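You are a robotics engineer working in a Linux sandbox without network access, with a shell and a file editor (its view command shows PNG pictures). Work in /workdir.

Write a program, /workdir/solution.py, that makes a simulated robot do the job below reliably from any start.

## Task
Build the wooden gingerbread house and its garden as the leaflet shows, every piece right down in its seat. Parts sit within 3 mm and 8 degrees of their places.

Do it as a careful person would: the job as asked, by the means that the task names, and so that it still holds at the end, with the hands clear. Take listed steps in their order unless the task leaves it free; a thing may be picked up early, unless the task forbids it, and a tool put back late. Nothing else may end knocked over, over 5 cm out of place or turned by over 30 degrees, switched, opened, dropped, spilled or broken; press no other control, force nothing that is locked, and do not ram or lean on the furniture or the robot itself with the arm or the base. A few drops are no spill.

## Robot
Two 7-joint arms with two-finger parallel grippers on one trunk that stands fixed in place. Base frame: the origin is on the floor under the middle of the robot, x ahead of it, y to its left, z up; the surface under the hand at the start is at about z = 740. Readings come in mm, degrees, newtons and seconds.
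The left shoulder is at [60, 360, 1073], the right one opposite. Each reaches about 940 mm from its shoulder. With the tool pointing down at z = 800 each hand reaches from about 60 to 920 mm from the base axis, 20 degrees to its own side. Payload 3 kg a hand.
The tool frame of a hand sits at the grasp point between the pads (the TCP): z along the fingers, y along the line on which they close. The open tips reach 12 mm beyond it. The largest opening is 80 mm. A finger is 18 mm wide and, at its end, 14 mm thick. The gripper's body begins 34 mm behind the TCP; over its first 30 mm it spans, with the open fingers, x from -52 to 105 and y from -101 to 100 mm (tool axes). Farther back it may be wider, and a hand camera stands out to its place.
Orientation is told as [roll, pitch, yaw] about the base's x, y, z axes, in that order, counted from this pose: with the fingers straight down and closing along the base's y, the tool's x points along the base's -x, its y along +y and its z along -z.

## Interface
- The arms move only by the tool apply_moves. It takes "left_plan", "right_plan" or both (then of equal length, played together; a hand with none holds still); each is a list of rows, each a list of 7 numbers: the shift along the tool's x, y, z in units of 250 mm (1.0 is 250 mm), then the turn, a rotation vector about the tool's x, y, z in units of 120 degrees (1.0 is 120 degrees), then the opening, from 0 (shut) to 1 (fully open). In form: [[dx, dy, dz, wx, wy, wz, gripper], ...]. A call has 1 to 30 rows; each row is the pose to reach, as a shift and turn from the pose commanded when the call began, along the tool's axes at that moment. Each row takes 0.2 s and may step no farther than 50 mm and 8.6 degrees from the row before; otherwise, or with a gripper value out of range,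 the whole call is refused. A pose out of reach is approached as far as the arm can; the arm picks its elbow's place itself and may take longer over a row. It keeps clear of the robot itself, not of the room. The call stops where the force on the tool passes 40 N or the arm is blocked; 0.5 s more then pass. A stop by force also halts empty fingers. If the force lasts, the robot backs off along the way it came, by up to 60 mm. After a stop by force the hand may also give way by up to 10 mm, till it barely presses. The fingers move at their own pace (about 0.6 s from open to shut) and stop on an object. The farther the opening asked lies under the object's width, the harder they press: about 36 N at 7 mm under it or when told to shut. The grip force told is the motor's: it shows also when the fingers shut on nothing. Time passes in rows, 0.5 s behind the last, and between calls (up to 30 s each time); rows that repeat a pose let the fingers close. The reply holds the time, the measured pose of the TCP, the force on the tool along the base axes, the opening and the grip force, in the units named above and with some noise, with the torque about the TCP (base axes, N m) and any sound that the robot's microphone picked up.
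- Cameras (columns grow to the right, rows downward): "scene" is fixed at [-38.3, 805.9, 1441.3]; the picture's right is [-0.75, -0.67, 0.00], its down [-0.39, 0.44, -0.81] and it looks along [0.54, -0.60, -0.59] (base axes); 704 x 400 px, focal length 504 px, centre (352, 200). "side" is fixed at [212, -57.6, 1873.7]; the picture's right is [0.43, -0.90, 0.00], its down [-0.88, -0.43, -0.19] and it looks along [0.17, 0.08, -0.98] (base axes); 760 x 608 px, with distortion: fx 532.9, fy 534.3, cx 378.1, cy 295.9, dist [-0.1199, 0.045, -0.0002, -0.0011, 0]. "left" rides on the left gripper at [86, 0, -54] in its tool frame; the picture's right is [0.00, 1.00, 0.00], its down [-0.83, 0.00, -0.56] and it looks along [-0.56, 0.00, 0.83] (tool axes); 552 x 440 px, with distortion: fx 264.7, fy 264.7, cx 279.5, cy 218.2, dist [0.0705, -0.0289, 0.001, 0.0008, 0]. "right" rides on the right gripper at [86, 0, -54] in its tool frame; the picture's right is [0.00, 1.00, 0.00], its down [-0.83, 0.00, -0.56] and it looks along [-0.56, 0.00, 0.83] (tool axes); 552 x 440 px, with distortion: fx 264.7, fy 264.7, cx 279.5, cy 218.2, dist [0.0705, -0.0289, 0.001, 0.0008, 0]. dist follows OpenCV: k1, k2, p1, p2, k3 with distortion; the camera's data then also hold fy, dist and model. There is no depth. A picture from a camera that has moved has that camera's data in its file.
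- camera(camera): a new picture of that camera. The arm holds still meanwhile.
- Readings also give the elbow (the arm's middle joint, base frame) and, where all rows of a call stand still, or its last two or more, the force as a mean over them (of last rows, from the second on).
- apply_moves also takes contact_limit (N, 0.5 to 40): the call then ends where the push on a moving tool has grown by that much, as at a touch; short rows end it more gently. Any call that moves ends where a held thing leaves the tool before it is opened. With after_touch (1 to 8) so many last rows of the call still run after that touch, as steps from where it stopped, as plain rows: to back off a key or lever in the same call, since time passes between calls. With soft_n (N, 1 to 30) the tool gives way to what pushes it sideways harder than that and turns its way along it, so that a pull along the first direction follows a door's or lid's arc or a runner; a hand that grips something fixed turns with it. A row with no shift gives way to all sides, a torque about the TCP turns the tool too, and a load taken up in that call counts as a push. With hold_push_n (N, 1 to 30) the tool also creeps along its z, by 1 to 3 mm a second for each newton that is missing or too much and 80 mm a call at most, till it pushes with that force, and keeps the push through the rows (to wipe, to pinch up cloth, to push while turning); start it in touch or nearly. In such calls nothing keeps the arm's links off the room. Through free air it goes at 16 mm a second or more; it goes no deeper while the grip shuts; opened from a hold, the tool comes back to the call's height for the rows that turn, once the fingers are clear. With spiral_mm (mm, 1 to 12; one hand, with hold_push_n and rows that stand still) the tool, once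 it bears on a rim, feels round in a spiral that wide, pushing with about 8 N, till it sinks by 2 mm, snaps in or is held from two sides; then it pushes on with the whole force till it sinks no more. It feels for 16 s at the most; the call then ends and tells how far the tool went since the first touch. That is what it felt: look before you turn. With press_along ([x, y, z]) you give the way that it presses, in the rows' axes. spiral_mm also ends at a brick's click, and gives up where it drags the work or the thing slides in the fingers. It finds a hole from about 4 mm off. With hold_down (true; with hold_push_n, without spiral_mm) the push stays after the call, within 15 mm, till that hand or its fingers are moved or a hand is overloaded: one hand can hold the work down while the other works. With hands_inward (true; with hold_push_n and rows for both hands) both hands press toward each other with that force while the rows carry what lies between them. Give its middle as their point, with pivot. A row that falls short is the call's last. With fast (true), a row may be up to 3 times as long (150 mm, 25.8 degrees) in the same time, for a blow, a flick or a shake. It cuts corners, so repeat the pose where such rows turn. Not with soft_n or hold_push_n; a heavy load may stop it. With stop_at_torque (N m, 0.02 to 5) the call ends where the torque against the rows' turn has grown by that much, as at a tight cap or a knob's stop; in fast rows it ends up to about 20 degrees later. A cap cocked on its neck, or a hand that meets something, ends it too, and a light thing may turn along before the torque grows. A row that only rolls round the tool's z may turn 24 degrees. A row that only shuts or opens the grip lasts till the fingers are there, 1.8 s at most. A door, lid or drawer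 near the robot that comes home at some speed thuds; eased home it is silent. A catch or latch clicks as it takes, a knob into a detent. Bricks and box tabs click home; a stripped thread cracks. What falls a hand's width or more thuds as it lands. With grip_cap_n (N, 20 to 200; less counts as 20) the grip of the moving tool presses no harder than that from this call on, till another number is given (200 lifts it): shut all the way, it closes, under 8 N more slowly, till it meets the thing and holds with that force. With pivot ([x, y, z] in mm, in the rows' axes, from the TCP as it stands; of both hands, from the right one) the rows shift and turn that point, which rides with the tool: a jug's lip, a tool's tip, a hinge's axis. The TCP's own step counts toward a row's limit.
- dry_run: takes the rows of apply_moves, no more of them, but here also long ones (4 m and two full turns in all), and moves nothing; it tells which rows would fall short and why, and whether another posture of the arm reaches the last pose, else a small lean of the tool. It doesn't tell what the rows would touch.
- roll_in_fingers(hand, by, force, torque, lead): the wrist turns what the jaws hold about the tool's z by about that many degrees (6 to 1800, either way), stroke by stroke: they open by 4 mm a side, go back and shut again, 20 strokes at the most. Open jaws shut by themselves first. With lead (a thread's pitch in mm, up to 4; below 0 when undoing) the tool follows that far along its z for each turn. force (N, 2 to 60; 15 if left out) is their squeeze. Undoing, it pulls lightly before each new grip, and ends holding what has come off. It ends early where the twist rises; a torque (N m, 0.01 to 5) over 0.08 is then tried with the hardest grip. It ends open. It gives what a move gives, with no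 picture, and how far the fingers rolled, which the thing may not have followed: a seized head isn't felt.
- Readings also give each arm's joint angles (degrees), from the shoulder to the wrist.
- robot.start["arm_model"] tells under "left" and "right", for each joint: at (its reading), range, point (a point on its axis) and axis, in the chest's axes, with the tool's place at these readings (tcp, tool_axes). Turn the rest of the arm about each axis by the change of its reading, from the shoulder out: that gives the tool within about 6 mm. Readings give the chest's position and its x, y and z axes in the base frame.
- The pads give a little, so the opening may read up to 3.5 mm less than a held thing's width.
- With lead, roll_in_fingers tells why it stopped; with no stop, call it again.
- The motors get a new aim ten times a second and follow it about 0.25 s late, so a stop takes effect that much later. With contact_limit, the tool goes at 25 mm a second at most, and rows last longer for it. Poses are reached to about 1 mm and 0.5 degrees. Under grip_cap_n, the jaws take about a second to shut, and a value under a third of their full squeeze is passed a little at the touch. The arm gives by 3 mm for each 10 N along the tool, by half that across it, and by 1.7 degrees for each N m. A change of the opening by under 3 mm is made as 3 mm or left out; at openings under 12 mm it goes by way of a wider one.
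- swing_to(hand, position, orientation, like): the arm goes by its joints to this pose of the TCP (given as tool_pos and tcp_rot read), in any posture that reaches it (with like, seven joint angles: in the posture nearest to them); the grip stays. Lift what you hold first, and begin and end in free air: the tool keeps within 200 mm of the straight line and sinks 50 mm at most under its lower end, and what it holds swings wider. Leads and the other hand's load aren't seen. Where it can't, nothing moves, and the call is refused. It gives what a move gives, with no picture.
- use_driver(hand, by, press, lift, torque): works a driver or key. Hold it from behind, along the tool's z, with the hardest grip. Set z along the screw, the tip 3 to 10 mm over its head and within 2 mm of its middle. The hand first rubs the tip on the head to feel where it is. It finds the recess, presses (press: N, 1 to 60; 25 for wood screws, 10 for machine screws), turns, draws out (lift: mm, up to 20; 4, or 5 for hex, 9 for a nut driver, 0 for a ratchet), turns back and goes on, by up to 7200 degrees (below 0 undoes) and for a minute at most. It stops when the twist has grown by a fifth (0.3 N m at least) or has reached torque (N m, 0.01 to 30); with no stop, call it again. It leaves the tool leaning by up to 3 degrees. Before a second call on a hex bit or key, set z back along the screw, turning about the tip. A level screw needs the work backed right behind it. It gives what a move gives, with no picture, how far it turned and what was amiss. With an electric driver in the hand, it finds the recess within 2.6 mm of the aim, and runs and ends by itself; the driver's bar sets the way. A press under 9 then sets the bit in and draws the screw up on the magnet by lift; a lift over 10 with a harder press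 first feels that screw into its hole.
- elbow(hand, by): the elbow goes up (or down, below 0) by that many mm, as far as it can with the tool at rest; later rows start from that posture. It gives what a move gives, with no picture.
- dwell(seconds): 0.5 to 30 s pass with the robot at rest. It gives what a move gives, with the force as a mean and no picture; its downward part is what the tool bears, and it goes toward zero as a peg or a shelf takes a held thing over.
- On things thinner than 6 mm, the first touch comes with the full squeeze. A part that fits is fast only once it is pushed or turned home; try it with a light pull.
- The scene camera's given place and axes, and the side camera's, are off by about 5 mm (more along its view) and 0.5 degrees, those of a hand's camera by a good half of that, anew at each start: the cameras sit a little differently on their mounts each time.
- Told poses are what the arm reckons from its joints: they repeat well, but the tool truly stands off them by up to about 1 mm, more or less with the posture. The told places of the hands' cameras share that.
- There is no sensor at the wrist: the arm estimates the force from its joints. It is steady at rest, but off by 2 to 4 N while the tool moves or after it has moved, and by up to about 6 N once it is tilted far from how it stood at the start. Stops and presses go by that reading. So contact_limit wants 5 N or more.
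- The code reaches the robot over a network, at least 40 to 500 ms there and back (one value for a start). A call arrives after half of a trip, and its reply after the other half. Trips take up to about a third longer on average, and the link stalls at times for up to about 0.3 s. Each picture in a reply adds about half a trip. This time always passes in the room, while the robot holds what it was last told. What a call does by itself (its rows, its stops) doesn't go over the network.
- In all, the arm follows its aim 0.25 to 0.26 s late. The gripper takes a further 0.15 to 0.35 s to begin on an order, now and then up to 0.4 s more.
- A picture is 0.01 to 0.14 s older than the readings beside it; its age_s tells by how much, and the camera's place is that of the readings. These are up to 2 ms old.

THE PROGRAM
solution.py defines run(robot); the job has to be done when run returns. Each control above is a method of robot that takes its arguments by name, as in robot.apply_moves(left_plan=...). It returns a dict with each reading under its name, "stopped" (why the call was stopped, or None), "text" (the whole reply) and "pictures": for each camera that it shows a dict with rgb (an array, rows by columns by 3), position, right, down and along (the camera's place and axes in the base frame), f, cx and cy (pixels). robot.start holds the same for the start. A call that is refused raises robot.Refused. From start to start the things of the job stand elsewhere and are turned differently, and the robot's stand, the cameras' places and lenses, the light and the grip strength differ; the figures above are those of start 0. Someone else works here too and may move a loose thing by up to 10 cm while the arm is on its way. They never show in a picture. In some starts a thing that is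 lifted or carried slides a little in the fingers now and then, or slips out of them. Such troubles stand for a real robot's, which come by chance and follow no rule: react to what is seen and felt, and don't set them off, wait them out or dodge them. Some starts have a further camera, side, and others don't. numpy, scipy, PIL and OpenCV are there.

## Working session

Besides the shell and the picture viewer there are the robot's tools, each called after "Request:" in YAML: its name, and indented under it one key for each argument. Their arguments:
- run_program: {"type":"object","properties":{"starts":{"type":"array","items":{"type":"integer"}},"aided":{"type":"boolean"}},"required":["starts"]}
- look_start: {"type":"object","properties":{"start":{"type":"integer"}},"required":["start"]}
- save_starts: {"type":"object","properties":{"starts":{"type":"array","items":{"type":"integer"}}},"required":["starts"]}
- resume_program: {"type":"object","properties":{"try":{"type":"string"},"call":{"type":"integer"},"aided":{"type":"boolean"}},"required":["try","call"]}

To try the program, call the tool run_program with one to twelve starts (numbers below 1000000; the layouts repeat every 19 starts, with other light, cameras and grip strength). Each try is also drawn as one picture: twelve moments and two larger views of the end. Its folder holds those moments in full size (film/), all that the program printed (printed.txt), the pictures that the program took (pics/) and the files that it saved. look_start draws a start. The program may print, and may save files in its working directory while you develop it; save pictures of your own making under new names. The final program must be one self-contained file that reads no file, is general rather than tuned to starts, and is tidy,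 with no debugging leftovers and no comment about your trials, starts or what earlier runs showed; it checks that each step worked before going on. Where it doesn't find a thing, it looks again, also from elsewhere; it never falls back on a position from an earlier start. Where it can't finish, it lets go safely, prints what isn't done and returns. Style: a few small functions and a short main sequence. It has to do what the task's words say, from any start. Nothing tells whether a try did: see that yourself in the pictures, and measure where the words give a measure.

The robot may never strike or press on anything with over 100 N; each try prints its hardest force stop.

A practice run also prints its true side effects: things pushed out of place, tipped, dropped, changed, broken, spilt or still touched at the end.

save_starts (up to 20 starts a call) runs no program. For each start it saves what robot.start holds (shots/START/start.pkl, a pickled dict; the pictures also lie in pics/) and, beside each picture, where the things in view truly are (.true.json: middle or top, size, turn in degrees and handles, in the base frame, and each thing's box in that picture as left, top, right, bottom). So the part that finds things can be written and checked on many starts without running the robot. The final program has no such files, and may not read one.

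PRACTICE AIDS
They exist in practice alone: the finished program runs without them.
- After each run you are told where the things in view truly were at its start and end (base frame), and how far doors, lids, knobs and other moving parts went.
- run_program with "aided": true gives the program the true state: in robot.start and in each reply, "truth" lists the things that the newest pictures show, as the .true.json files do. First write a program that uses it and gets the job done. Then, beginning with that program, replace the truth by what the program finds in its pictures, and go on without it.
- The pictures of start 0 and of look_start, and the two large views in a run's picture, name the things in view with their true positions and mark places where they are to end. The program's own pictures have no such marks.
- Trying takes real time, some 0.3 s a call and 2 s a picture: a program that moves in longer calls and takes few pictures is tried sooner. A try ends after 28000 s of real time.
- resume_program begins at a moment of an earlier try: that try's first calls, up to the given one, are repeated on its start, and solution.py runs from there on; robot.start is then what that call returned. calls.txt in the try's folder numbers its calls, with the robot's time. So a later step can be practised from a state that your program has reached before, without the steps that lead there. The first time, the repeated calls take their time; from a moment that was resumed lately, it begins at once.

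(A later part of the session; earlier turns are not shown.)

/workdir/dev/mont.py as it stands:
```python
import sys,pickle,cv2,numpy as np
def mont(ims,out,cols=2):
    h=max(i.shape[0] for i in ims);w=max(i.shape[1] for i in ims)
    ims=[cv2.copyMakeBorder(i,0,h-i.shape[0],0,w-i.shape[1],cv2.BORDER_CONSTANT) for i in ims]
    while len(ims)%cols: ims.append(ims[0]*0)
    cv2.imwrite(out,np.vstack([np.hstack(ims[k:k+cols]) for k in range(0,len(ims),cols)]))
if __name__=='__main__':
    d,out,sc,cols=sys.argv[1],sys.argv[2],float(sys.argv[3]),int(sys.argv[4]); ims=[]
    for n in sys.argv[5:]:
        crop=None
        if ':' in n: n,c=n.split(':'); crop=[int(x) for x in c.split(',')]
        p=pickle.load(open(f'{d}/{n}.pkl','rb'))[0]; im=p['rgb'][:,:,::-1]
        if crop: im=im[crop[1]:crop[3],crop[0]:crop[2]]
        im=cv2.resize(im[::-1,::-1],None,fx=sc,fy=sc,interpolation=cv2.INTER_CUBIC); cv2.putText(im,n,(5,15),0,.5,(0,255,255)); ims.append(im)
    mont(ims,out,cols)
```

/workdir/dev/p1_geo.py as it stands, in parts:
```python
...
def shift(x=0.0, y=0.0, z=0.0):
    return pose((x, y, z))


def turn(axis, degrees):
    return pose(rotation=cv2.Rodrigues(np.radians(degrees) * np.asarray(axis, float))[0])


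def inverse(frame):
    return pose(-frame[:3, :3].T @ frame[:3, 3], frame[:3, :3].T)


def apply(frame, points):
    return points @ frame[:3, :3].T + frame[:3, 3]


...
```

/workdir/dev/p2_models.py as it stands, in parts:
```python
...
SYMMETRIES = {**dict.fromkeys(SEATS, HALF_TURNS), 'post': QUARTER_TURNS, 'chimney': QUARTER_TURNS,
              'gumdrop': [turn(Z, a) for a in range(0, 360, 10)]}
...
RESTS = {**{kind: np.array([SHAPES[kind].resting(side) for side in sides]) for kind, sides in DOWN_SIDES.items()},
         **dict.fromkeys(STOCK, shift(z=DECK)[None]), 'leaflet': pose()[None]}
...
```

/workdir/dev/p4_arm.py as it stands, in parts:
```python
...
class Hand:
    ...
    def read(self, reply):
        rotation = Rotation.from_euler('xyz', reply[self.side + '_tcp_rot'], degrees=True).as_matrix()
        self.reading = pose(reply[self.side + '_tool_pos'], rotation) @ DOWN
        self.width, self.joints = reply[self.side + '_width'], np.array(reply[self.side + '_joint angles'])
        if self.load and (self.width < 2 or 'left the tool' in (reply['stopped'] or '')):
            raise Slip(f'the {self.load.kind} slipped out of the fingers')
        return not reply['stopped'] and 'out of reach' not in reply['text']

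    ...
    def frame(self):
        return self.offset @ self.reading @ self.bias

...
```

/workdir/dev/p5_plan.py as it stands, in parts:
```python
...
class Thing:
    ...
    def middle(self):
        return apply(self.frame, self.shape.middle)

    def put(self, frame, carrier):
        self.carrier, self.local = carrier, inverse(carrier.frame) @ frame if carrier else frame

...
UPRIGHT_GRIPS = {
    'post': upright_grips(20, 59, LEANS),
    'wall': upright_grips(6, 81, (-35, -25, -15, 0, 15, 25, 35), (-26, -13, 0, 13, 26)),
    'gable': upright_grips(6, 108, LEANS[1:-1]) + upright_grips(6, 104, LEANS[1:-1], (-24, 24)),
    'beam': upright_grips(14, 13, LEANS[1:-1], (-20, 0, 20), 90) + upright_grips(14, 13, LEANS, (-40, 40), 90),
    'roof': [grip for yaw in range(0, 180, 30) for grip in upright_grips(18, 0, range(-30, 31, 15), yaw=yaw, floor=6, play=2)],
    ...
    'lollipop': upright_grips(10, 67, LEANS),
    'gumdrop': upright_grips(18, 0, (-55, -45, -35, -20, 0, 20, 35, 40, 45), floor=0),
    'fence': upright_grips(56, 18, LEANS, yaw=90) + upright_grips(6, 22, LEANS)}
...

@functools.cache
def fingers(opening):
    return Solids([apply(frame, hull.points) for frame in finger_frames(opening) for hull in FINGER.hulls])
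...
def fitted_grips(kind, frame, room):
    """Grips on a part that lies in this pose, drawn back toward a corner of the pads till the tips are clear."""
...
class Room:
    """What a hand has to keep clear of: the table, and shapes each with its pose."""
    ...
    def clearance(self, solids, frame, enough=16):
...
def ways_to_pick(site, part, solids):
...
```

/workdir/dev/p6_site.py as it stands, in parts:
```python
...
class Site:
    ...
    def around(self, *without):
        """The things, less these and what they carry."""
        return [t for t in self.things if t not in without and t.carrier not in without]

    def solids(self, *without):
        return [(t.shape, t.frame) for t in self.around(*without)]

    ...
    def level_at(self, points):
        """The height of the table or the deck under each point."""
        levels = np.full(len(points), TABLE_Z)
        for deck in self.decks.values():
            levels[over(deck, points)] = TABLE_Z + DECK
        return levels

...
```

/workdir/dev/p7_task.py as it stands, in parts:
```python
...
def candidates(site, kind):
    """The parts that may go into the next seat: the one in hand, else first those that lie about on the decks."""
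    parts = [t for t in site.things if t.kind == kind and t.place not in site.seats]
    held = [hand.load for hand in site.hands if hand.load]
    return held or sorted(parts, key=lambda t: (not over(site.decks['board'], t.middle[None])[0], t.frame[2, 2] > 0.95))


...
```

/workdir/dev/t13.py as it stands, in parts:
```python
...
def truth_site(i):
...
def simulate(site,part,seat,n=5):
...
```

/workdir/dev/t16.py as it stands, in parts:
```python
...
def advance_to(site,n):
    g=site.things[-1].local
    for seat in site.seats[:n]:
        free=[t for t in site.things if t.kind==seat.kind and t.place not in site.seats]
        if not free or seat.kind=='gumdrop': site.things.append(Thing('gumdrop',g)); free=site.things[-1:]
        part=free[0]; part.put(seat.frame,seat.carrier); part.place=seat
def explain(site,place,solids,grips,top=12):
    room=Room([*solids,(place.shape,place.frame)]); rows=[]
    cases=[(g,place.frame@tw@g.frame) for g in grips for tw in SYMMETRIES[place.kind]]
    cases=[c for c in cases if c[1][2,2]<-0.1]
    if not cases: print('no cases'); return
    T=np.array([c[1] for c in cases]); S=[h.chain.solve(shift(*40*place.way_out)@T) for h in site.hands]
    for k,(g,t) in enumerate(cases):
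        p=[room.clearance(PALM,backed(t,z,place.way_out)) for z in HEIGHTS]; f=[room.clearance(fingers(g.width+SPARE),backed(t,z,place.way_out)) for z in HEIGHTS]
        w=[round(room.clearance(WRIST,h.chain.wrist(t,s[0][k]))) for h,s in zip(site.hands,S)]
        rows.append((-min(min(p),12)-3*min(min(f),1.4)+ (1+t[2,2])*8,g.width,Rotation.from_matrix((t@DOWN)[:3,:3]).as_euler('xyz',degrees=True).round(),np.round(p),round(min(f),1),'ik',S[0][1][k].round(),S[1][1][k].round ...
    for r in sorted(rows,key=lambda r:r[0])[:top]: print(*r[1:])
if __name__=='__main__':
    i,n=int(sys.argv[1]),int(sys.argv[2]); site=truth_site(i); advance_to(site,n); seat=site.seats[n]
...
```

```bash
cd /workdir/dev; sed -i 's/+ (1+t\[2,2\])\*8,g.width/+ (1+t[2,2])*2,g.width/' t16.py; export OMP_NUM_THREADS=1; python t16.py 0 14 | sed 's/np.float..//g; s/array//g'; grep "LEG gum" ../runs/009_start[346]/log.txt | cut -c1-130; diff <(sed -n '/^PALM =/,/^PALM_FACE/p' old1/p2_models.py) <(sed -n '/^PALM =/,/^PALM_FACE/p' p2_models.py)
```

```text
seat gumdrop
18 [ -0. -45.   4.] [ 2.  5.  5. 11. 16. 16.] 1.4 ik 8.0 29.0 wrist [16, 16] 181
18 [  0. -45.  14.] [ 2. 12. 10.  9. 16. 16.] 1.5 ik 20.0 18.0 wrist [16, 16] 181
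18 [  0. -35.  14.] [ 8.  8.  4.  1. 10. 16.] 1.5 ik 25.0 29.0 wrist [16, 16] 204
18 [ -0. -35.   4.] [-1. -1.  1.  2. 13. 16.] 1.5 ik 15.0 25.0 wrist [16, 16] 204
18 [  0. -45.  24.] [ 2.  2. -2.  1. 11. 16.] 1.3 ik 25.0 9.0 wrist [16, 16] 181
18 [  0. -35.  24.] [-4. -4. -7. -4.  5. 16.] 1.4 ik 23.0 21.0 wrist [16, 16] 204
18 [   0.   45. -156.] [-7. -2. -2.  1. 11. 16.] 1.3 ik 37.0 9.0 wrist [16, 16] 181
18 [   0.   35. -156.] [-8. -4. -7. -4.  5. 16.] 1.4 ik 37.0 21.0 wrist [16, 16] 204
18 [   0.   35. -166.] [-8. -6.  3.  8. 12. 16.] 1.5 ik 38.0 29.0 wrist [16, 16] 204
18 [   0.   45. -166.] [-9. -4.  5. 13. 16. 16.] 1.5 ik 18.0 18.0 wrist [16, 16] 181
18 [  0. -45.  -6.] [-9. -9. -5.  9. 16. 16.] 1.5 ik -1.0 24.0 wrist [16, 16] 181
18 [  0.  45. 174.] [-9. -9. -5.  9. 16. 16.] 1.5 ik -1.0 44.0 wrist [16, 16] 181
../runs/009_start4/log.txt:674s c442 p94 LEG gumdrop right 11.1 [  0.     0.    16.67   0.   -40.     0.  ] True 
../runs/009_start4/log.txt:757s c477 p101 LEG gumdrop right 8.3 [  0.     0.    16.67   0.   -40.     0.  ] True 
../runs/009_start4/log.txt:765s c481 p102 LEG gumdrop right 11.6 [  0.     0.    16.67   0.   -40.     0.  ] True 
../runs/009_start4/log.txt:856s c530 p110 LEG gumdrop right 1.9 [  0.     0.    14.93   0.   -10.     0.  ] True 
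../runs/009_start6/log.txt:701s c402 p87 LEG gumdrop left 10.8 [  0.     0.    16.67   0.   -40.     0.  ] True 
../runs/009_start6/log.txt:753s c429 p93 LEG gumdrop right 12.5 [  0.     0.    16.67   0.   -40.     0.  ] True 
../runs/009_start6/log.txt:833s c464 p99 LEG gumdrop right 2.5 [  0.     0.    15.96   0.   -20.     0.  ] True 
../runs/009_start6/log.txt:896s c498 p105 LEG gumdrop right 2.0 [  0.     0.    14.93   0.   -10.     0.  ] True 
1,3c1,5
< PALM = Solids([np.r_[box(22, 101, (-40, -34)), box(32, 104, (-112, -70))], box((-53, -28), 17, (-84, -43)),
<                slab([(73, -60), (92, -46), (110, -70), (90, -86)], 15), slab([(28, -86), (80, -68), (84, -78), (30, -99)], 7),
<                lathe([(46, -100), (46, -295)]), box(35, 92, (-152, -100))])
---
> PALM = Shape([(BLACK, body) for body in (
>     np.r_[box(22, 101, (-40, -34)), box(32, 104, (-112, -70))], box((-53, -28), 17, (-84, -43)), box(35, 92, (-152, -100)),
>     slab([(73, -60), (92, -46), (110, -70), (90, -86)], 15), slab([(28, -86), (80, -68), (84, -78), (30, -99)], 7),
>     lathe([(46, -100), (46, -295)]))], step=4.0)
> WRIST = Solids([lathe([(30, -58), (58, -30), (65, 0), (58, 30), (30, 58)])[::3]])
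```

```bash
cd /workdir/dev; sed -i "s/(-55, -45, -35, -20, 0, 20, 35, 40, 45), floor=0/(-43, -40, -37, -20, 0, 20, 40, 55), floor=0/" p5_plan.py; export OMP_NUM_THREADS=1; (python t16.py 0 14 | head -7 > /tmp/a.txt;  python t16.py 1 14 | head -7 >> /tmp/a.txt; python t16.py 5 15 | head -7 >> /tmp/a.txt) & (python t16.py 3 15 | head -7 > /tmp/b.txt;  python t16.py 11 14 | head -7 >> /tmp/b.txt;  python t16.py 14 15 | head -7 >> /tmp/b.txt); wait;  cat /tmp/a.txt /tmp/b.txt | sed 's/np.float..//g; s/array//g'
```

```text
seat gumdrop
18 [  0. -43.  14.] [ 6. 12.  9.  7. 16. 16.] 1.5 ik 20.0 20.0 wrist [16, 16] 186
18 [  0. -40.  14.] [11. 10.  7.  5. 14. 16.] 1.5 ik 22.0 23.0 wrist [16, 16] 193
18 [   0.   55. -176.] [ 5.  6.  5. 16. 16. 16.] 1.5 ik 4.0 25.0 wrist [16, 16] 153
18 [ -0. -43.   4.] [ 4.  3.  4.  9. 16. 16.] 1.5 ik 9.0 28.0 wrist [16, 16] 186
18 [ -0. -37.  14.] [ 9.  9.  5.  3. 11. 16.] 1.2 ik 23.0 26.0 wrist [16, 16] 200
18 [ -0. -40.   4.] [ 2.  2.  3.  7. 16. 16.] 1.5 ik 11.0 27.0 wrist [16, 16] 193
seat gumdrop
18 [  0. -43. -79.] [ 6. 12.  9.  7. 16. 16.] 1.5 ik 51.0 -1.0 wrist [16, 16] 186
18 [  0. -40. -79.] [11. 10.  7.  5. 14. 16.] 1.5 ik 52.0 -1.0 wrist [16, 16] 193
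18 [ 0. 55. 91.] [ 5.  6.  5. 16. 16. 16.] 1.5 ik 46.0 -1.0 wrist [16, 16] 153
18 [  0. -43. -89.] [ 4.  3.  4.  9. 16. 16.] 1.5 ik 51.0 -1.0 wrist [16, 16] 186
18 [  0. -37. -79.] [ 9.  9.  5.  3. 11. 16.] 1.2 ik 54.0 -1.0 wrist [16, 16] 200
18 [  0. -40. -89.] [ 2.  2.  3.  7. 16. 16.] 1.5 ik 52.0 -1.0 wrist [16, 16] 193
seat gumdrop
18 [ -0.  55. -78.] [ 5.  6.  5. 16. 16. 16.] 1.5 ik 48.0 44.0 wrist [16, 16] 153
18 [ -0. -37.  92.] [ 5.  9.  5.  3. 12. 16.] 1.1 ik 16.0 48.0 wrist [16, 16] 200
18 [  0.  55. -88.] [ 2.  3.  9. 14. 16. 16.] 1.1 ik 51.0 36.0 wrist [16, 16] 153
18 [  0. -37. 102.] [ 0.  0.  2.  4. 14. 16.] 1.4 ik 10.0 55.0 wrist [16, 16] 200
18 [  0. -40. 102.] [-1.  2.  3.  7. 16. 16.] 1.2 ik 9.0 54.0 wrist [16, 16] 193
18 [  0. -40.  92.] [-1.  9.  7.  5. 14. 16.] 1.1 ik 15.0 47.0 wrist [16, 16] 193
seat gumdrop
18 [  0. -43. -10.] [ 6. 12.  9.  7. 16. 16.] 1.5 ik 26.0 19.0 wrist [16, 16] 186
18 [  0.  55. 180.] [ 5.  6.  5. 16. 16. 16.] 1.5 ik 29.0 0.0 wrist [16, 16] 153
18 [  0. -40. -10.] [11. 10.  7.  5. 14. 16.] 1.1 ik 29.0 21.0 wrist [16, 16] 193
18 [  0. -43.   0.] [ 4.  3.  4.  9. 16. 16.] 1.5 ik 26.0 9.0 wrist [16, 16] 186
18 [  0. -37. -10.] [ 9.  9.  5.  3. 12. 16.] 1.1 ik 33.0 24.0 wrist [16, 16] 200
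18 [  0. -40.   0.] [ 2.  2.  3.  7. 16. 16.] 1.2 ik 27.0 12.0 wrist [16, 16] 193
seat gumdrop
18 [ -0. -43. -85.] [ 6. 12.  9.  7. 16. 16.] 1.5 ik 59.0 -1.0 wrist [16, 16] 186
18 [  0. -40. -85.] [11. 10.  7.  5. 14. 16.] 1.5 ik 60.0 -1.0 wrist [16, 16] 193
18 [ 0. 55. 85.] [ 5.  6.  5. 16. 16. 16.] 1.5 ik 54.0 -1.0 wrist [16, 16] 153
18 [  0. -43. -95.] [ 4.  3.  4.  9. 16. 16.] 1.5 ik 58.0 -1.0 wrist [16, 16] 186
18 [  0. -37. -85.] [ 9.  9.  5.  3. 11. 16.] 1.2 ik 60.0 -1.0 wrist [16, 16] 200
18 [  0. -40. -95.] [ 2.  2.  3.  7. 16. 16.] 1.5 ik 59.0 -1.0 wrist [16, 16] 193
seat gumdrop
18 [  0.  55. -90.] [ 5.  6.  5. 16. 16. 16.] 1.5 ik -1.0 47.0 wrist [16, 16] 153
18 [  0. -37.  80.] [ 3.  9.  5.  3. 12. 16.] 1.1 ik -1.0 54.0 wrist [16, 16] 200
18 [   0.   55. -100.] [ 2.  3.  9. 14. 16. 16.] 1.1 ik -1.0 44.0 wrist [16, 16] 153
18 [  0. -37.  90.] [ 0.  0.  2.  4. 14. 16.] 1.4 ik -1.0 53.0 wrist [16, 16] 200
18 [   0.   55. -110.] [-2.  2.  2.  6. 13. 16.] 1.3 ik -1.0 36.0 wrist [16, 16] 153
18 [  0. -40.  90.] [-3.  2.  3.  7. 16. 16.] 1.2 ik -1.0 52.0 wrist [16, 16] 193
```

```bash
cd /workdir/dev; export OMP_NUM_THREADS=1; (python t13.py 0 2 5 7 10 12 14 16 18 > /tmp/a.txt 2>&1 & python t13.py 1 8 9 11 13 15 17 > /tmp/b.txt 2>&1; wait) ;  cat /tmp/a.txt /tmp/b.txt | sed 's/w[0-9]*\//\//g'
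```

```text
0 po:l0/0 po:l0/0 po:l0/0 po:r0/0 wa:l6/-35 wa:l6/-35 ga:l0/0 ga:l0/0 be:r0/0 ro:r3/-10 ro:l3/-10 ch:l0/0 lo:l0/10 lo:r0/10 gu:r10/37 gu:r10/37 gu:r2/20(5s) gu:r2/20(5s) fe:l4/-25 fe:l3/-25 41
2 po:l0/0 po:r0/0 po:r0/0 po:r0/0 wa:l6/-35 wa:l6/-35 ga:l0/0 ga:l0/0 be:l0/0 ro:r3/-10(5s) ro:l3/10 ch:l0/0 lo:r1/-25 lo:r0/10 gu:r17/20>o>l9/40(21s) gu:r18/20>o>r10/40(21s) gu:r2/20(5s) gu:r2/20(6s) fe:r4/-25 fe:r3/-25 75
5 po:l0/0 po:l0/0 po:l0/0 po:l0/0 wa:l6/-35 wa:l6/-35 ga:l0/0 ga:l0/0 be:r0/0 ro:r3/-25 ro:l3/10 ch:r0/0 lo:l0/10 lo:l0/10 gu:r10/37(6s) gu:r10/37(6s) gu:r2/20(6s) gu:l2/20(6s) fe:l4/-25 fe:l3/-25 45
7 po:r0/10 po:r0/0 po:r0/0 po:r0/0 wa:l6/-35 wa:l6/35 ga:l0/10 ga:l0/0 be:l0/0 ro:r3/-10(6s) ro:l3/-10(5s) ch:l0/0 lo:r1/-25 lo:r0/10 gu:r10/37 gu:r10/37(5s) gu:r2/20(5s) gu:r2/20(5s) fe:r4/-25 fe:r3/-25 44
10 po:l0/0 po:l0/0 po:l0/0 po:r0/0 wa:l6/-35 wa:l6/-35 ga:l0/0 ga:l0/0 be:l1/10 ro:r3/-10(6s) ro:l3/10(5s) ch:r7/-61 lo:l0/10 lo:r0/10 gu:l10/37(7s) gu:l10/37(7s) gu:l2/20(7s) gu:l2/20(7s) fe:l4/-25 fe:l3/-25 52
12 po:l0/0 po:l0/0 po:r0/0 po:r0/0 wa:l6/-35 wa:l6/35 ga:l0/0 ga:l0/0 be:l0/0 ro:r3/10(6s) ro:l3/-10(5s) ch:r0/0 lo:l0/10 lo:r0/10 gu:r17/0>o>r9/40(20s) gu:r17/0>o>r10/40(19s) gu:r11/0>o>r3/20(19s) gu:r11/0>o>r3/20(20s) fe:FAIL(6s) fe:l3/-25 108
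14 po:r0/0 po:r0/0 po:r0/0 po:r0/0 wa:l6/-35 wa:l6/-35 ga:l0/0 ga:l0/0 be:l1/10 ro:r4/-40 ro:l3/-10(5s) ch:r0/10 lo:r0/10 lo:r1/10 gu:r10/37(6s) gu:r10/37(5s) gu:r2/20(5s) gu:r2/20(5s) fe:r4/-25 fe:r3/-25 41
16 po:l0/0 po:r0/0 po:r0/0 po:r0/0 wa:l6/-35 wa:l6/35 ga:l0/0 ga:l0/0 be:l0/0 ro:r3/10(6s) ro:r3/10(6s) ch:r0/0 lo:l0/10 lo:r0/10 gu:l10/37(7s) gu:l10/37(7s) gu:l2/20(7s) gu:l2/20(7s) fe:l4/-25 fe:r3/-25 52
18 po:l0/0 po:l0/10 po:r0/0 po:r0/0 wa:l6/-35 wa:l6/35 ga:l0/0 ga:l0/0 be:l0/0 ro:r3/10(6s) ro:l3/10(5s) ch:r0/0 lo:l2/25 lo:r0/10 gu:l10/37(7s) gu:l10/37(7s) gu:l2/20(7s) gu:l2/20(7s) fe:l4/-25 fe:l3/-25 52
1 po:l0/0 po:r0/0 po:r0/0 po:r0/0 wa:l6/35 wa:l6/-35 ga:l0/0 ga:l0/0 be:l1/10 ro:l3/-10 ro:l4/-40 ch:l0/0 lo:r7/0>o>l1/10 lo:r0/10 gu:l10/37 gu:l10/37(5s) gu:l2/20(5s) gu:l2/20(5s) fe:l4/-25 fe:r3/-25 40
8 po:r0/0 po:r0/0 po:r0/0 po:r0/0 wa:l6/35 wa:l6/-35 ga:l0/0 ga:l0/0 be:l0/0 ro:l3/10(5s) ro:l3/10 ch:r6/46 lo:r1/-25 lo:r0/10 gu:r10/37(6s) gu:r10/37(5s) gu:l2/20(5s) gu:l2/20(5s) fe:r4/-25 fe:r3/-25 42
9 po:l0/0 po:r0/0 po:r0/0 po:r0/0 wa:l6/35 wa:l6/35 ga:l0/0 ga:l0/0 be:l0/0 ro:l3/10(5s) ro:l3/-10 ch:r0/0 lo:l1/25 lo:r0/10 gu:r16/0>o>r9/40(17s) gu:r17/0>o>r10/40(18s) gu:r11/0>o>r3/20(18s) gu:r11/0>o>r3/20(18s) fe:r6/-40 fe:l3/-25 93
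11 po:l0/0 po:l0/0 po:l0/10 po:r0/0 wa:l6/-35 wa:l6/-35 ga:l0/0 ga:l0/0 be:r0/0 ro:l3/-10(6s) ro:l3/10 ch:l0/0 lo:l0/10 lo:r0/10 gu:l10/37(7s) gu:l10/37(7s) gu:l2/20(7s) gu:l2/20(7s) fe:l4/-25 fe:l3/-25 51
13 po:l1/10 po:r0/0 po:r0/0 po:r0/0 wa:l6/-35 wa:l6/-35 ga:l0/0 ga:l0/0 be:l0/0 ro:r3/10(6s) ro:l3/-10(5s) ch:r0/0 lo:r3/0 lo:r0/10 gu:r10/37(6s) gu:r10/37(6s) gu:l2/20(6s) gu:l2/20(6s) fe:r4/-25 fe:r3/-25 46
15 po:l0/0 po:r0/0 po:r0/0 po:r0/0 wa:l6/-35 wa:l6/35 ga:l0/0 ga:l0/0 be:l0/0 ro:r3/-10(6s) ro:l3/-10 ch:l0/0 lo:l1/25 lo:r0/10 gu:r10/37(7s) gu:r10/37(6s) gu:l2/20(6s) gu:l2/20(6s) fe:l4/-25 fe:r3/-25 49
17 po:r0/0 po:r0/0 po:r0/0 po:r0/0 wa:l6/35 wa:l6/-35 ga:l0/0 ga:l0/0 be:l0/0 ro:l3/10(6s) ro:l4/-40 ch:FAIL lo:r4/0 lo:r0/10 gu:l10/37(6s) gu:l10/37(6s) gu:l2/20(6s) gu:l2/20(6s) fe:l4/-25 fe:r3/-25 46
```

```bash
cd /workdir/dev; cat > t28.py <<'E'
from t16 import *
i,n=int(sys.argv[1]),int(sys.argv[2]); site=truth_site(i); advance_to(site,n); seat=site.seats[n]
part=candidates(site,seat.kind)[0]; so=site.solids(part); print(part.middle,[(t.kind,t.middle.round()) for t in site.around(part) if np.linalg.norm(t.middle-part.middle)<170])
g=UPRIGHT_GRIPS[part.kind] if part.frame[2,2]>.5 else []
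if not part.place: g=g+fitted_grips(part.kind,part.frame,Room([*so,(part.shape,part.frame)]))
print(len(g),len(ways_to_pick(site,part,so))); explain(site,part,so,g,6)
print('seat'); explain(site,seat,so,UPRIGHT_GRIPS[seat.kind],4)
E
export OMP_NUM_THREADS=1; (python t28.py 12 18 > /tmp/a.txt 2>&1 & python t28.py 17 11 > /tmp/b.txt 2>&1; wait) ;  cat /tmp/a.txt /tmp/b.txt | sed 's/np.float..//g; s/array//g'
```

```text
[ 544.76 -126.84  769.  ] [('tray', ([ 579., -202.,  749.])), ('post', ([633.,  13., 787.])), ('post', ([543.,  13., 787.])), ('lollipop', ([508., -38., 792.])), ('fence', ([ 542., -277.,  769.])), ('wall', ([588.,  13., 801.]))]
18 12
6 [ 0. -0. 89.] [16. 16. 16. 16. 16. 16.] 4.0 ik 14.0 45.0 wrist [16, 16] 247
6 [  0. -10.  89.] [16. 16. 16. 16. 16. 16.] 4.0 ik 9.0 42.0 wrist [16, 16] 244
6 [  0.  10. -91.] [16. 16. 16. 16. 16. 16.] 4.0 ik 53.0 23.0 wrist [16, 16] 244
6 [ 0. 10. 89.] [16. 16. 16. 16. 16. 16.] 4.0 ik 20.0 48.0 wrist [16, 16] 244
6 [  0.  25. -91.] [14. 16. 16. 16. 16. 16.] 4.0 ik 40.0 42.0 wrist [16, 16] 228
6 [ 0. 25. 89.] [14. 16. 16. 16. 16. 16.] 4.0 ik 21.0 55.0 wrist [16, 16] 228
seat
56 [  0. -40.   0.] [12. 16. 16. 16. 16. 16.] 2.7 ik -1.0 23.0 wrist [16, 16] 195
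56 [  0.  40. 180.] [16. 16. 16. 16. 16. 16.] 2.7 ik 30.0 47.0 wrist [16, 16] 195
56 [  0.  50. 180.] [16. 16. 16. 16. 16. 16.] 2.4 ik 25.0 43.0 wrist [16, 16] 169
56 [  0.  25. 180.] [ 6. 11. 16. 16. 16. 16.] 2.7 ik 33.0 54.0 wrist [16, 16] 224
[ 779.67 -163.22  750.8 ] [('post', ([694., -89., 787.])), ('lollipop', ([ 727., -214.,  792.])), ('lollipop', ([ 740., -314.,  792.])), ('wall', ([699., -45., 801.]))]
28 0
20 [   0.   10. -114.] [-1. -2. -2. -0.  6. 16.] 1.2 ik -1.0 19.0 wrist [16, 16] 225
20 [  0. -10.  66.] [-1. -2. -2. -0.  6. 16.] 1.2 ik -1.0 46.0 wrist [16, 16] 225
24 [  0. -25.  66.] [-0.  1. -0. -3.  5. 16.] 3.4 ik -1.0 46.0 wrist [16, 16] 206
24 [   0.   25. -114.] [-0.  1. -0. -3.  5. 16.] 3.4 ik -1.0 19.0 wrist [16, 16] 206
20 [  0. -25.  66.] [-10.  -6.   2.   7.  11.  16.] 1.0 ik -1.0 48.0 wrist [16, 16] 210
20 [   0.   25. -114.] [-10.  -6.  -0.   3.   9.  16.] 1.0 ik -1.0 20.0 wrist [16, 16] 210
seat
24 [  0.  -0. 174.] [16. 16. 16. 16. 16. 16.] 4.0 ik 56.0 64.0 wrist [16, 16] 394
24 [  0.  -0. -96.] [16. 16. 16. 16. 16. 16.] 4.0 ik 56.0 18.0 wrist [16, 16] 394
24 [ 0. -0. -6.] [16. 16. 16. 16. 16. 16.] 4.0 ik 56.0 68.0 wrist [16, 16] 394
24 [ 0. -0. 84.] [16. 16. 16. 16. 16. 16.] 4.0 ik 21.0 68.0 wrist [16, 16] 394
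```

View /workdir/shots/12/pics/000_scene.png

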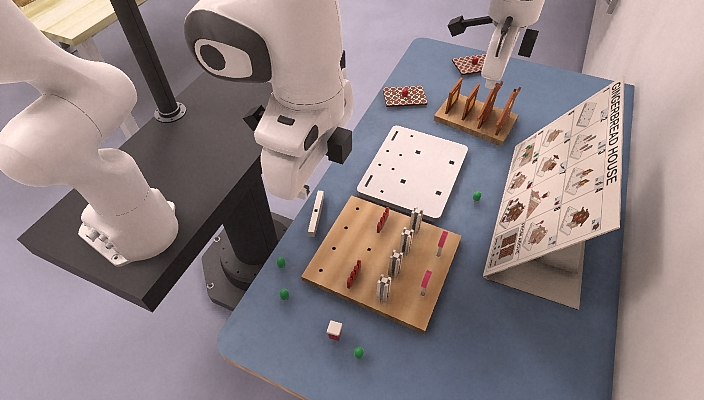

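```bash
cd /workdir/dev; python - <<'E'
s=open('p5_plan.py').read()
a=s.index('@functools.cache\ndef grips_in_air'); b=s.index('@functools.cache\ndef usual_grips')
s=s[:a]+s[b:]
open('p5_plan.py','w').write(s)
E
cat > t29.py <<'E'
from t16 import *
def scenario(seed,kind):
    rng=np.random.default_rng(seed); i=seed%19; site=truth_site(i)
    n=rng.choice([k for k,s in enumerate(site.seats) if s.kind==kind]); advance_to(site,n); seat=site.seats[n]
    part=candidates(site,kind)[0]; room=Room(site.solids(part)); rests=[r for r in RESTS[kind] if r[2,2]<.9 or kind in('roof','beam')]
    rests=[r for r in rests if r[2,2]>-.99 or kind=='chimney']
    src=part.middle
    while True:
        p=src+(seat.middle-src)*min(1,rng.uniform(0,1.5))+rng.normal(size=3)*50
        f=shift(p[0],p[1],site.level_at(p[None])[0])@turn(Z,rng.uniform(0,360))@rests[rng.integers(len(rests))]@SYMMETRIES[kind][rng.integers(2)]
        if room.clearance(part.shape,shift(z=1)@f)>.5 and site.level_at(apply(f,part.shape.middle)[None])[0]==site.level_at(p[None])[0]:
            loc=apply(inverse(site.decks['board'].frame),p)
            if kind in('chimney','lollipop','gumdrop','fence') and abs(loc[0])<55 and -10<loc[1]<80: continue
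            break
    part.put(f,None); part.place=None
    return site,part,seat
if __name__=='__main__':
  for kind in sys.argv[3:]:
    for seed in range(int(sys.argv[1]),int(sys.argv[2])):
        site,part,seat=scenario(seed,kind); t=time.time(); loc=apply(inverse(site.decks['board'].frame),part.middle).round(); zz=part.frame[2,2]; n=len(ways_to_pick(site,part,site.solids(part)))
        print(kind,seed,loc,round(zz,1),n,simulate(site,part,seat),round(time.time()-t),flush=True)
E
export OMP_NUM_THREADS=1; (timeout 560 python t29.py 0 10 post wall gable beam > /tmp/a.txt 2>&1 & timeout 560 python t29.py 0 8 roof chimney lollipop fence gumdrop > /tmp/b.txt 2>&1; wait) ;  cat /tmp/a.txt /tmp/b.txt | sed 's/np.float..//g; s/array//g'
```

```text
post 0 [246.  15.  10.] 0.0 14 l13w20/-65>H>r0w20/10 11
post 1 [ 37. 147.  -8.] 0.0 16 r12w20/-65 2
post 2 [372. -13.  10.] 0.0 0 FAIL 1
post 3 [298.  42.  10.] 0.0 9 r7w20/-65 1
post 4 [ 3. 80. 10.] 0.0 0 FAIL 1
post 5 [-61.  11.  10.] 0.0 36 l12w20/-65>H>r0w20/10 11
post 6 [ 43. 153.  -8.] 0.0 4 r17w20/-90>H>l1w20/25 10
post 7 [ 98. -24.  10.] 0.0 31 l12w20/80>H>r1w20/-25 13
post 8 [-37. -76.  10.] 0.0 73 l6w20/-50 2
post 9 [74. 96. 10.] 0.0 62 r6w20/50 2
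wall 0 [108.  31.   3.] 0.0 4 l18w79/-50>H>r0w6/0 12
wall 1 [ 38. -89.   3.] 0.0 10 r16w79/90>H>l0w6/0 5
wall 2 [113.  42.   3.] 0.0 35 r21w79/50>o>l6w6/35 4
wall 3 [-129.  -83.    3.] 0.0 64 l15w79/65>H>r0w6/0 16
wall 4 [-106.  -61.    3.] 0.0 4 FAIL 3
wall 5 [  6. 268.   3.] 0.0 23 l23w79/40>o>l6w6/-35 11
wall 6 [  3. -62.   3.] 0.0 2 l19w79/90>H>r0w6/0 7
wall 7 [90. 32.  3.] 0.0 0 FAIL 1
wall 8 [-116.   76.    3.] 0.0 0 FAIL 1
wall 9 [-100.  -67.    3.] 0.0 27 l17w79/65>H>r0w6/0 10
gable 0 [-201.    1.    3.] 0.0 13 FAIL 5
gable 1 [ -8. -88.   3.] 0.0 7 l14w22/17>H>r0w6/-10 3
gable 2 [-268.   57.    3.] 0.0 9 l14w22/17>H>r0w6/-10 4
gable 3 [-258.   31.    3.] 0.0 14 r14w22/17>H>l0w6/-10 6
gable 4 [-115.  -74.    3.] 0.0 9 l14w22/17>H>r0w6/10 4
gable 5 [183. 243.   3.] 0.0 10 l14w22/17>H>r0w6/-10 6
gable 6 [-286.   21.    3.] 0.0 8 l17w22/17>H>r0w6/10 4
gable 7 [-264.   67.    3.] 0.0 8 l17w22/17>H>r0w6/-10 4
gable 8 [ 25. -85.   3.] 0.0 14 r13w22/17>H>l0w6/-10 4
gable 9 [-316.   41.    3.] 0.0 10 l14w22/17>H>r0w6/10 5
beam 0 [-83. -81.  13.] 1.0 65 l3w14/-25 3
beam 1 [154.  31.  -5.] 1.0 2 r14w14/-50 2
beam 2 [-36. -71.  13.] 1.0 14 r11w14/-40>_>l0w14/0 9
beam 3 [ -62. -274.   -5.] 1.0 118 l0w14/0 3
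beam 4 [ 22. -88.  13.] 1.0 68 l2w14/-25 2
beam 5 [-119.   93.    7.] 0.0 6 r14w26/-0>H>l0w14/10 8
beam 6 [  37. -214.   -5.] 1.0 115 l0w14/0 3
beam 7 [ 236. -172.   13.] 1.0 125 l0w14/0 3
beam 8 [  -3. -198.   -5.] 1.0 115 l0w14/0 3
beam 9 [-98. -46.   7.] 0.0 10 l15w26/-0>H>r1w14/25 7
roof 0 [-302.   90.   15.] -0.9 46 l17w60/0>H>r1w18/30 17
roof 1 [ 88. -81.  16.] -0.9 34 l17w60/6>H>r2w18/15 12
roof 2 [-118.  -63.   16.] 1.0 172 l3w18/-25 7
roof 3 [-460. -157.   -3.] -0.9 30 l18w60/-0>H>r2w18/15 18
roof 4 [-321. -161.   -2.] -0.9 38 l17w60/6>H>r2w18/30 9
roof 5 [ 69. 533.  -3.] -0.9 30 l19w60/0>H>r2w18/-15 16
roof 6 [ -91. -185.   -3.] -0.9 50 l19w60/-0>H>r2w18/15 10
roof 7 [-249.  -65.   15.] -0.9 66 r18w60/0>H>l2w18/-15 18
chimney 0 [ 213. -111.   11.] 0.1 9 FAIL 11
chimney 1 [178.  58.  -7.] 0.1 34 r6w24/46 2
chimney 2 [ 255. -126.   23.] -1.0 100 l15w7/-0>H>r0w24/0 17
chimney 3 [220.  31.  11.] 0.1 17 r6w24/61 2
chimney 4 [-87.  34.  11.] 0.1 0 FAIL 1
chimney 5 [  18. -149.    5.] -1.0 40 l14w20/10>H>r0w24/0 13
chimney 6 [131. 146.   5.] -1.0 8 r16w7/40>H>l0w24/0 14
chimney 7 [ 18. -98.  11.] 0.1 13 FAIL 11
lollipop 0 [261.  35.   5.] 0.0 50 l8w34/50 1
lollipop 1 [-130.    5.    5.] 0.0 0 FAIL 1
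lollipop 2 [267.  85.   5.] 0.0 31 r10w34/50 1
lollipop 3 [272.  80.   5.] 0.0 27 r14w34/50>o>r0w10/10 2
lollipop 4 [284.  15.   5.] 0.0 28 l11w34/-65 2
lollipop 5 [113. -11.   5.] 0.0 0 FAIL 1
lollipop 6 [-66. -42.   5.] 0.0 0 FAIL 1
lollipop 7 [403. 121. -13.] 0.0 12 r16w34/-80>o>r0w10/10 2
fence 0 [248. -55.   3.] 0.0 40 l15w56/-65 2
fence 1 [-118. -105.    3.] 0.0 0 FAIL 1
fence 2 [381. -86.   3.] 0.0 23 r17w56/-65 2
fence 3 [300. -33.   3.] 0.0 22 FAIL 8
fence 4 [120.   1.   3.] 0.0 0 FAIL 1
fence 5 [ 80. -64.   3.] 0.0 0 FAIL 1
fence 6 [  53. -204.  -15.] 0.0 42 l14w56/40 2
fence 7 [432. -37.   3.] 0.0 23 FAIL 8
gumdrop 0 [193.  71.   9.] 0.0 53 FAIL 38
gumdrop 1 [ -1. -72.   9.] 0.0 2 FAIL 29
gumdrop 2 [220. -68.   9.] 0.0 24 FAIL 32
gumdrop 3 [143.  -6.  -9.] 0.0 0 FAIL 0
gumdrop 4 [ 50. -85.   9.] 0.0 5 FAIL 28
gumdrop 5 [-25. -89.   9.] 0.0 0 FAIL 4
gumdrop 6 [ 232. -187.   -9.] 0.0 0 FAIL 0
gumdrop 7 [  68. -101.    9.] 0.0 13 FAIL 31
```

```bash
cd /workdir/dev; ls -la; wc -l p*.py d_debug.py dbg.py; cat build.sh; cat d_debug.py
```

```text
total 300
drwxr-xr-x 3 agent agent  4096 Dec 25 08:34 .
drwxr-xr-x 7 agent agent  4096 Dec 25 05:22 ..
-rw-r--r-- 1 agent agent  1853 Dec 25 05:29 ba0.py
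-rwxr-xr-x 1 agent agent   422 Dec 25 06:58 build.sh
-rw-r--r-- 1 agent agent  1477 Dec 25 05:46 cal0.pkl
-rw-r--r-- 1 agent agent  2456 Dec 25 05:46 cal0.py
-rw-r--r-- 1 agent agent  2789 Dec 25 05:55 cal1.pkl
-rw-r--r-- 1 agent agent  1909 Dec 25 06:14 cal2.pkl
-rw-r--r-- 1 agent agent  4238 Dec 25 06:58 d_debug.py
-rw-r--r-- 1 agent agent  4080 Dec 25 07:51 dbg.py
-rw-r--r-- 1 agent agent  2279 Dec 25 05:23 lib0.py
-rw-r--r-- 1 agent agent  1323 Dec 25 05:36 meas.py
-rw-r--r-- 1 agent agent   886 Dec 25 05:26 mont.py
drwxr-xr-x 2 agent agent  4096 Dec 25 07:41 old1
-rw-r--r-- 1 agent agent   647 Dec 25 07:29 ovs.py
-rw-r--r-- 1 agent agent  8959 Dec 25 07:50 p1_geo.py
-rw-r--r-- 1 agent agent  8008 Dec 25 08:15 p2_models.py
-rw-r--r-- 1 agent agent 20159 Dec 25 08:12 p3_vision.py
-rw-r--r-- 1 agent agent  7810 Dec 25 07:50 p4_arm.py
-rw-r--r-- 1 agent agent 18934 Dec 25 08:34 p5_plan.py
-rw-r--r-- 1 agent agent 17693 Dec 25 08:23 p6_site.py
-rw-r--r-- 1 agent agent 13828 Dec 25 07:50 p7_task.py
-rw-r--r-- 1 agent agent   354 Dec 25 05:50 t1.py
-rw-r--r-- 1 agent agent  1037 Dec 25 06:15 t10.py
-rw-r--r-- 1 agent agent  1423 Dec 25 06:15 t11.py
-rw-r--r-- 1 agent agent  1879 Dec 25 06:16 t12.py
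-rw-r--r-- 1 agent agent  1947 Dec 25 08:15 t13.py
-rw-r--r-- 1 agent agent   475 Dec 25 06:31 t14.py
-rw-r--r-- 1 agent agent   668 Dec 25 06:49 t15.py
-rw-r--r-- 1 agent agent  1689 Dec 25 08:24 t16.py
-rw-r--r-- 1 agent agent   545 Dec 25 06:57 t17.py
-rw-r--r-- 1 agent agent  1005 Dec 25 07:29 t18.py
-rw-r--r-- 1 agent agent   515 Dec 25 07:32 t19.py
-rw-r--r-- 1 agent agent  1660 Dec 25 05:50 t2.py
-rw-r--r-- 1 agent agent  1295 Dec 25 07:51 t20.py
-rw-r--r-- 1 agent agent   452 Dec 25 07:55 t21.py
-rw-r--r-- 1 agent agent  1455 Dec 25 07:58 t22.py
-rw-r--r-- 1 agent agent  1022 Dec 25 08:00 t23.py
-rw-r--r-- 1 agent agent   526 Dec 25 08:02 t24.py
-rw-r--r-- 1 agent agent  1348 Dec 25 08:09 t25.py
-rw-r--r-- 1 agent agent  1312 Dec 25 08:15 t26.py
-rw-r--r-- 1 agent agent   623 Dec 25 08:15 t27.py
-rw-r--r-- 1 agent agent   580 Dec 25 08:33 t28.py
-rw-r--r-- 1 agent agent  1476 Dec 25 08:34 t29.py
-rw-r--r-- 1 agent agent   328 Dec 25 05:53 t3.py
-rw-r--r-- 1 agent agent   742 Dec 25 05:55 t4.py
-rw-r--r-- 1 agent agent  1839 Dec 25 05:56 t5.py
-rw-r--r-- 1 agent agent  1732 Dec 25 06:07 t6.py
-rw-r--r-- 1 agent agent  3003 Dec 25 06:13 t7.py
-rw-r--r-- 1 agent agent   603 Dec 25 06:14 t8.py
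-rw-r--r-- 1 agent agent  1004 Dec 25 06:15 t9.py
-rw-r--r-- 1 agent agent   922 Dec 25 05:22 tri.py
-rw-r--r-- 1 agent agent  1115 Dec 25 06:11 x_cal.py
-rw-r--r-- 1 agent agent  1037 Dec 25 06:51 x_reach.py
   211 p1_geo.py
   150 p2_models.py
   342 p3_vision.py
   145 p4_arm.py
   360 p5_plan.py
   324 p6_site.py
   295 p7_task.py
    68 d_debug.py
    68 dbg.py
  1963 total
#!/bin/bash
# ./build.sh -> debug build; ./build.sh final -> tidy build
cd /workdir/dev
if [ "$1" = final ]; then cat p[1-9]_*.py | grep -v '#D$' > ../solution.py; else cat p[1-9]_*.py d_debug.py > ../solution.py; fi
if [ "$1" = resume ]; then echo "RESUME = '$(base64 -w0 ../runs/$2/state$(printf %04d $3).pkl)'" >> ../solution.py; fi
python -c "import ast;ast.parse(open('../solution.py').read())"; wc -l ../solution.py


# ---- debugging harness
import pickle, time, traceback, os
np.set_printoptions(precision=2, suppress=True, linewidth=200, legacy='1.25')
_LOG = []; _STATE = {'n': 0, 't': 0, 'pic': 0}
def note(*a, views=None, show=None, others=()):
    tag = ''
    if views is not None:
        _STATE['n'] += 1; tag = f" #{_STATE['n']}"
        try:
            v = max(views, key=lambda v: len(visible_edges(*show[0], v, others))) if len(views) > 2 else views[-1]
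            im = cv2.resize(v.image[:, :, ::-1].astype(np.uint8), None, fx=2, fy=2, interpolation=cv2.INTER_CUBIC)
            for shape, T in show:
                idx = visible_edges(shape, T, v, others)
                if len(idx):
                    px = v.project(apply(inverse(v.camera) @ T, shape.edges[idx])); _, _, _, off, st = match_edges(shape, T, v, idx, 1.5)
                    for p, o, s in zip(px, off, st):
                        cv2.circle(im, (int((p[0] + .5) * 16 - 4), int((p[1] + .5) * 16 - 4)), 7, (0, 255, 0) if abs(o) < 1 and s > .4 else (255, 0, 255), -1, cv2.LINE_AA, 3)
            cv2.imwrite(f"ov{_STATE['n']:04d}.jpg", im[::-1, ::-1], [1, 88])
        except Exception as e: tag += f' ({e})'
    with open('log.txt', 'a') as f: print(f"{_STATE['t']:.0f}s c{len(_LOG)} p{_STATE['pic']}", *[round(float(x), 2) if isinstance(x, (float, np.floating)) else x for x in a], tag, file=f)
SKIP = ('chimney', 'lollipop', 'gumdrop', 'fence', 'roof')
RESUME = None
def _all(site): return site.things + site.seats + site.stores
def state_of(site):
    everything = _all(site)
    everything += [t.place for t in site.things if t.place and t.place not in everything]
    ix = lambda t: None if t is None else t.side if isinstance(t, Hand) else everything.index(t)
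    return dict(n=(len(site.things), len(site.seats), len(site.stores)), bounds=site.bounds,
                things=[(t.kind, t.local, ix(t.carrier), t.depth, ix(t.place)) for t in everything],
                hands=[{k: getattr(h, k) for k in ('mount', 'tint', 'offset', 'bias', 'opening', 'reading', 'width', 'joints')} for h in site.hands])
def dump_state(site): pickle.dump(state_of(site), open(f'state{len(_LOG):04d}.pkl', 'wb'))
def restore(site, st):
    ts = [Thing(k, l, None, d) for k, l, c, d, p in st['things']]
    for t, (k, l, c, d, p) in zip(ts, st['things']):
        t.carrier = None if c is None else site.hands[c == 'right'] if isinstance(c, str) else ts[c]; t.place = None if p is None else ts[p]
    a, b, c = st['n']; site.things, site.seats, site.stores = ts[:a], ts[a:a + b], ts[a + b:a + b + c]; site.bounds = st['bounds']
    site.decks = {t.kind: t for t in site.things if t.kind in STOCK}
    for h, d in zip(site.hands, st['hands']): vars(h).update(d)
    return site
def load_state(site):
    if RESUME:
        import base64; return restore(site, pickle.loads(base64.b64decode(RESUME)))
class _Spy:
    def __init__(s, robot): s.r = robot; s.start = robot.start; s.Refused = robot.Refused
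    def __getattr__(s, name):
        def call(**k):
            r = getattr(s.r, name)(**k); _STATE['t'] = r.get('t', _STATE['t'])
            q = dict(r)
            if name == 'camera':
                _STATE['pic'] += 1
                q['pictures'] = {c: {**p, 'rgb': cv2.imencode('.png', p['rgb'])[1]} for c, p in r['pictures'].items()}
            _LOG.append((name, k, q))
            with open('replies.pkl', 'ab') as f: pickle.dump(_LOG[-1], f)
            _LOG[-1] = None
            if r.get('stopped') and 'as was asked' not in r['stopped'] or 'out of reach' in r['text'] or 'fall short' in r['text']:
                note('  stop', name, (r.get('stopped') or [l for l in r['text'].split('\n') if 'reach' in l or 'short' in l][0])[:130], *[r.get(x[:-5] + '_ft_force') for x in k if x.endswith('_plan')])
            snd = [l for l in r['text'].split('\n') if 'sound' in l.lower() or 'heard' in l.lower()]
            if snd: note('  sound', snd)
            return r
        return call
_run = run
def run(robot):
    t = time.time(); pickle.dump(robot.start, open('start.pkl', 'wb'))
    try: _run(_Spy(robot))
    except Exception: note(traceback.format_exc()); print(traceback.format_exc()[-600:])
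    note('END cpu', time.process_time(), 'wall', time.time() - t)
```

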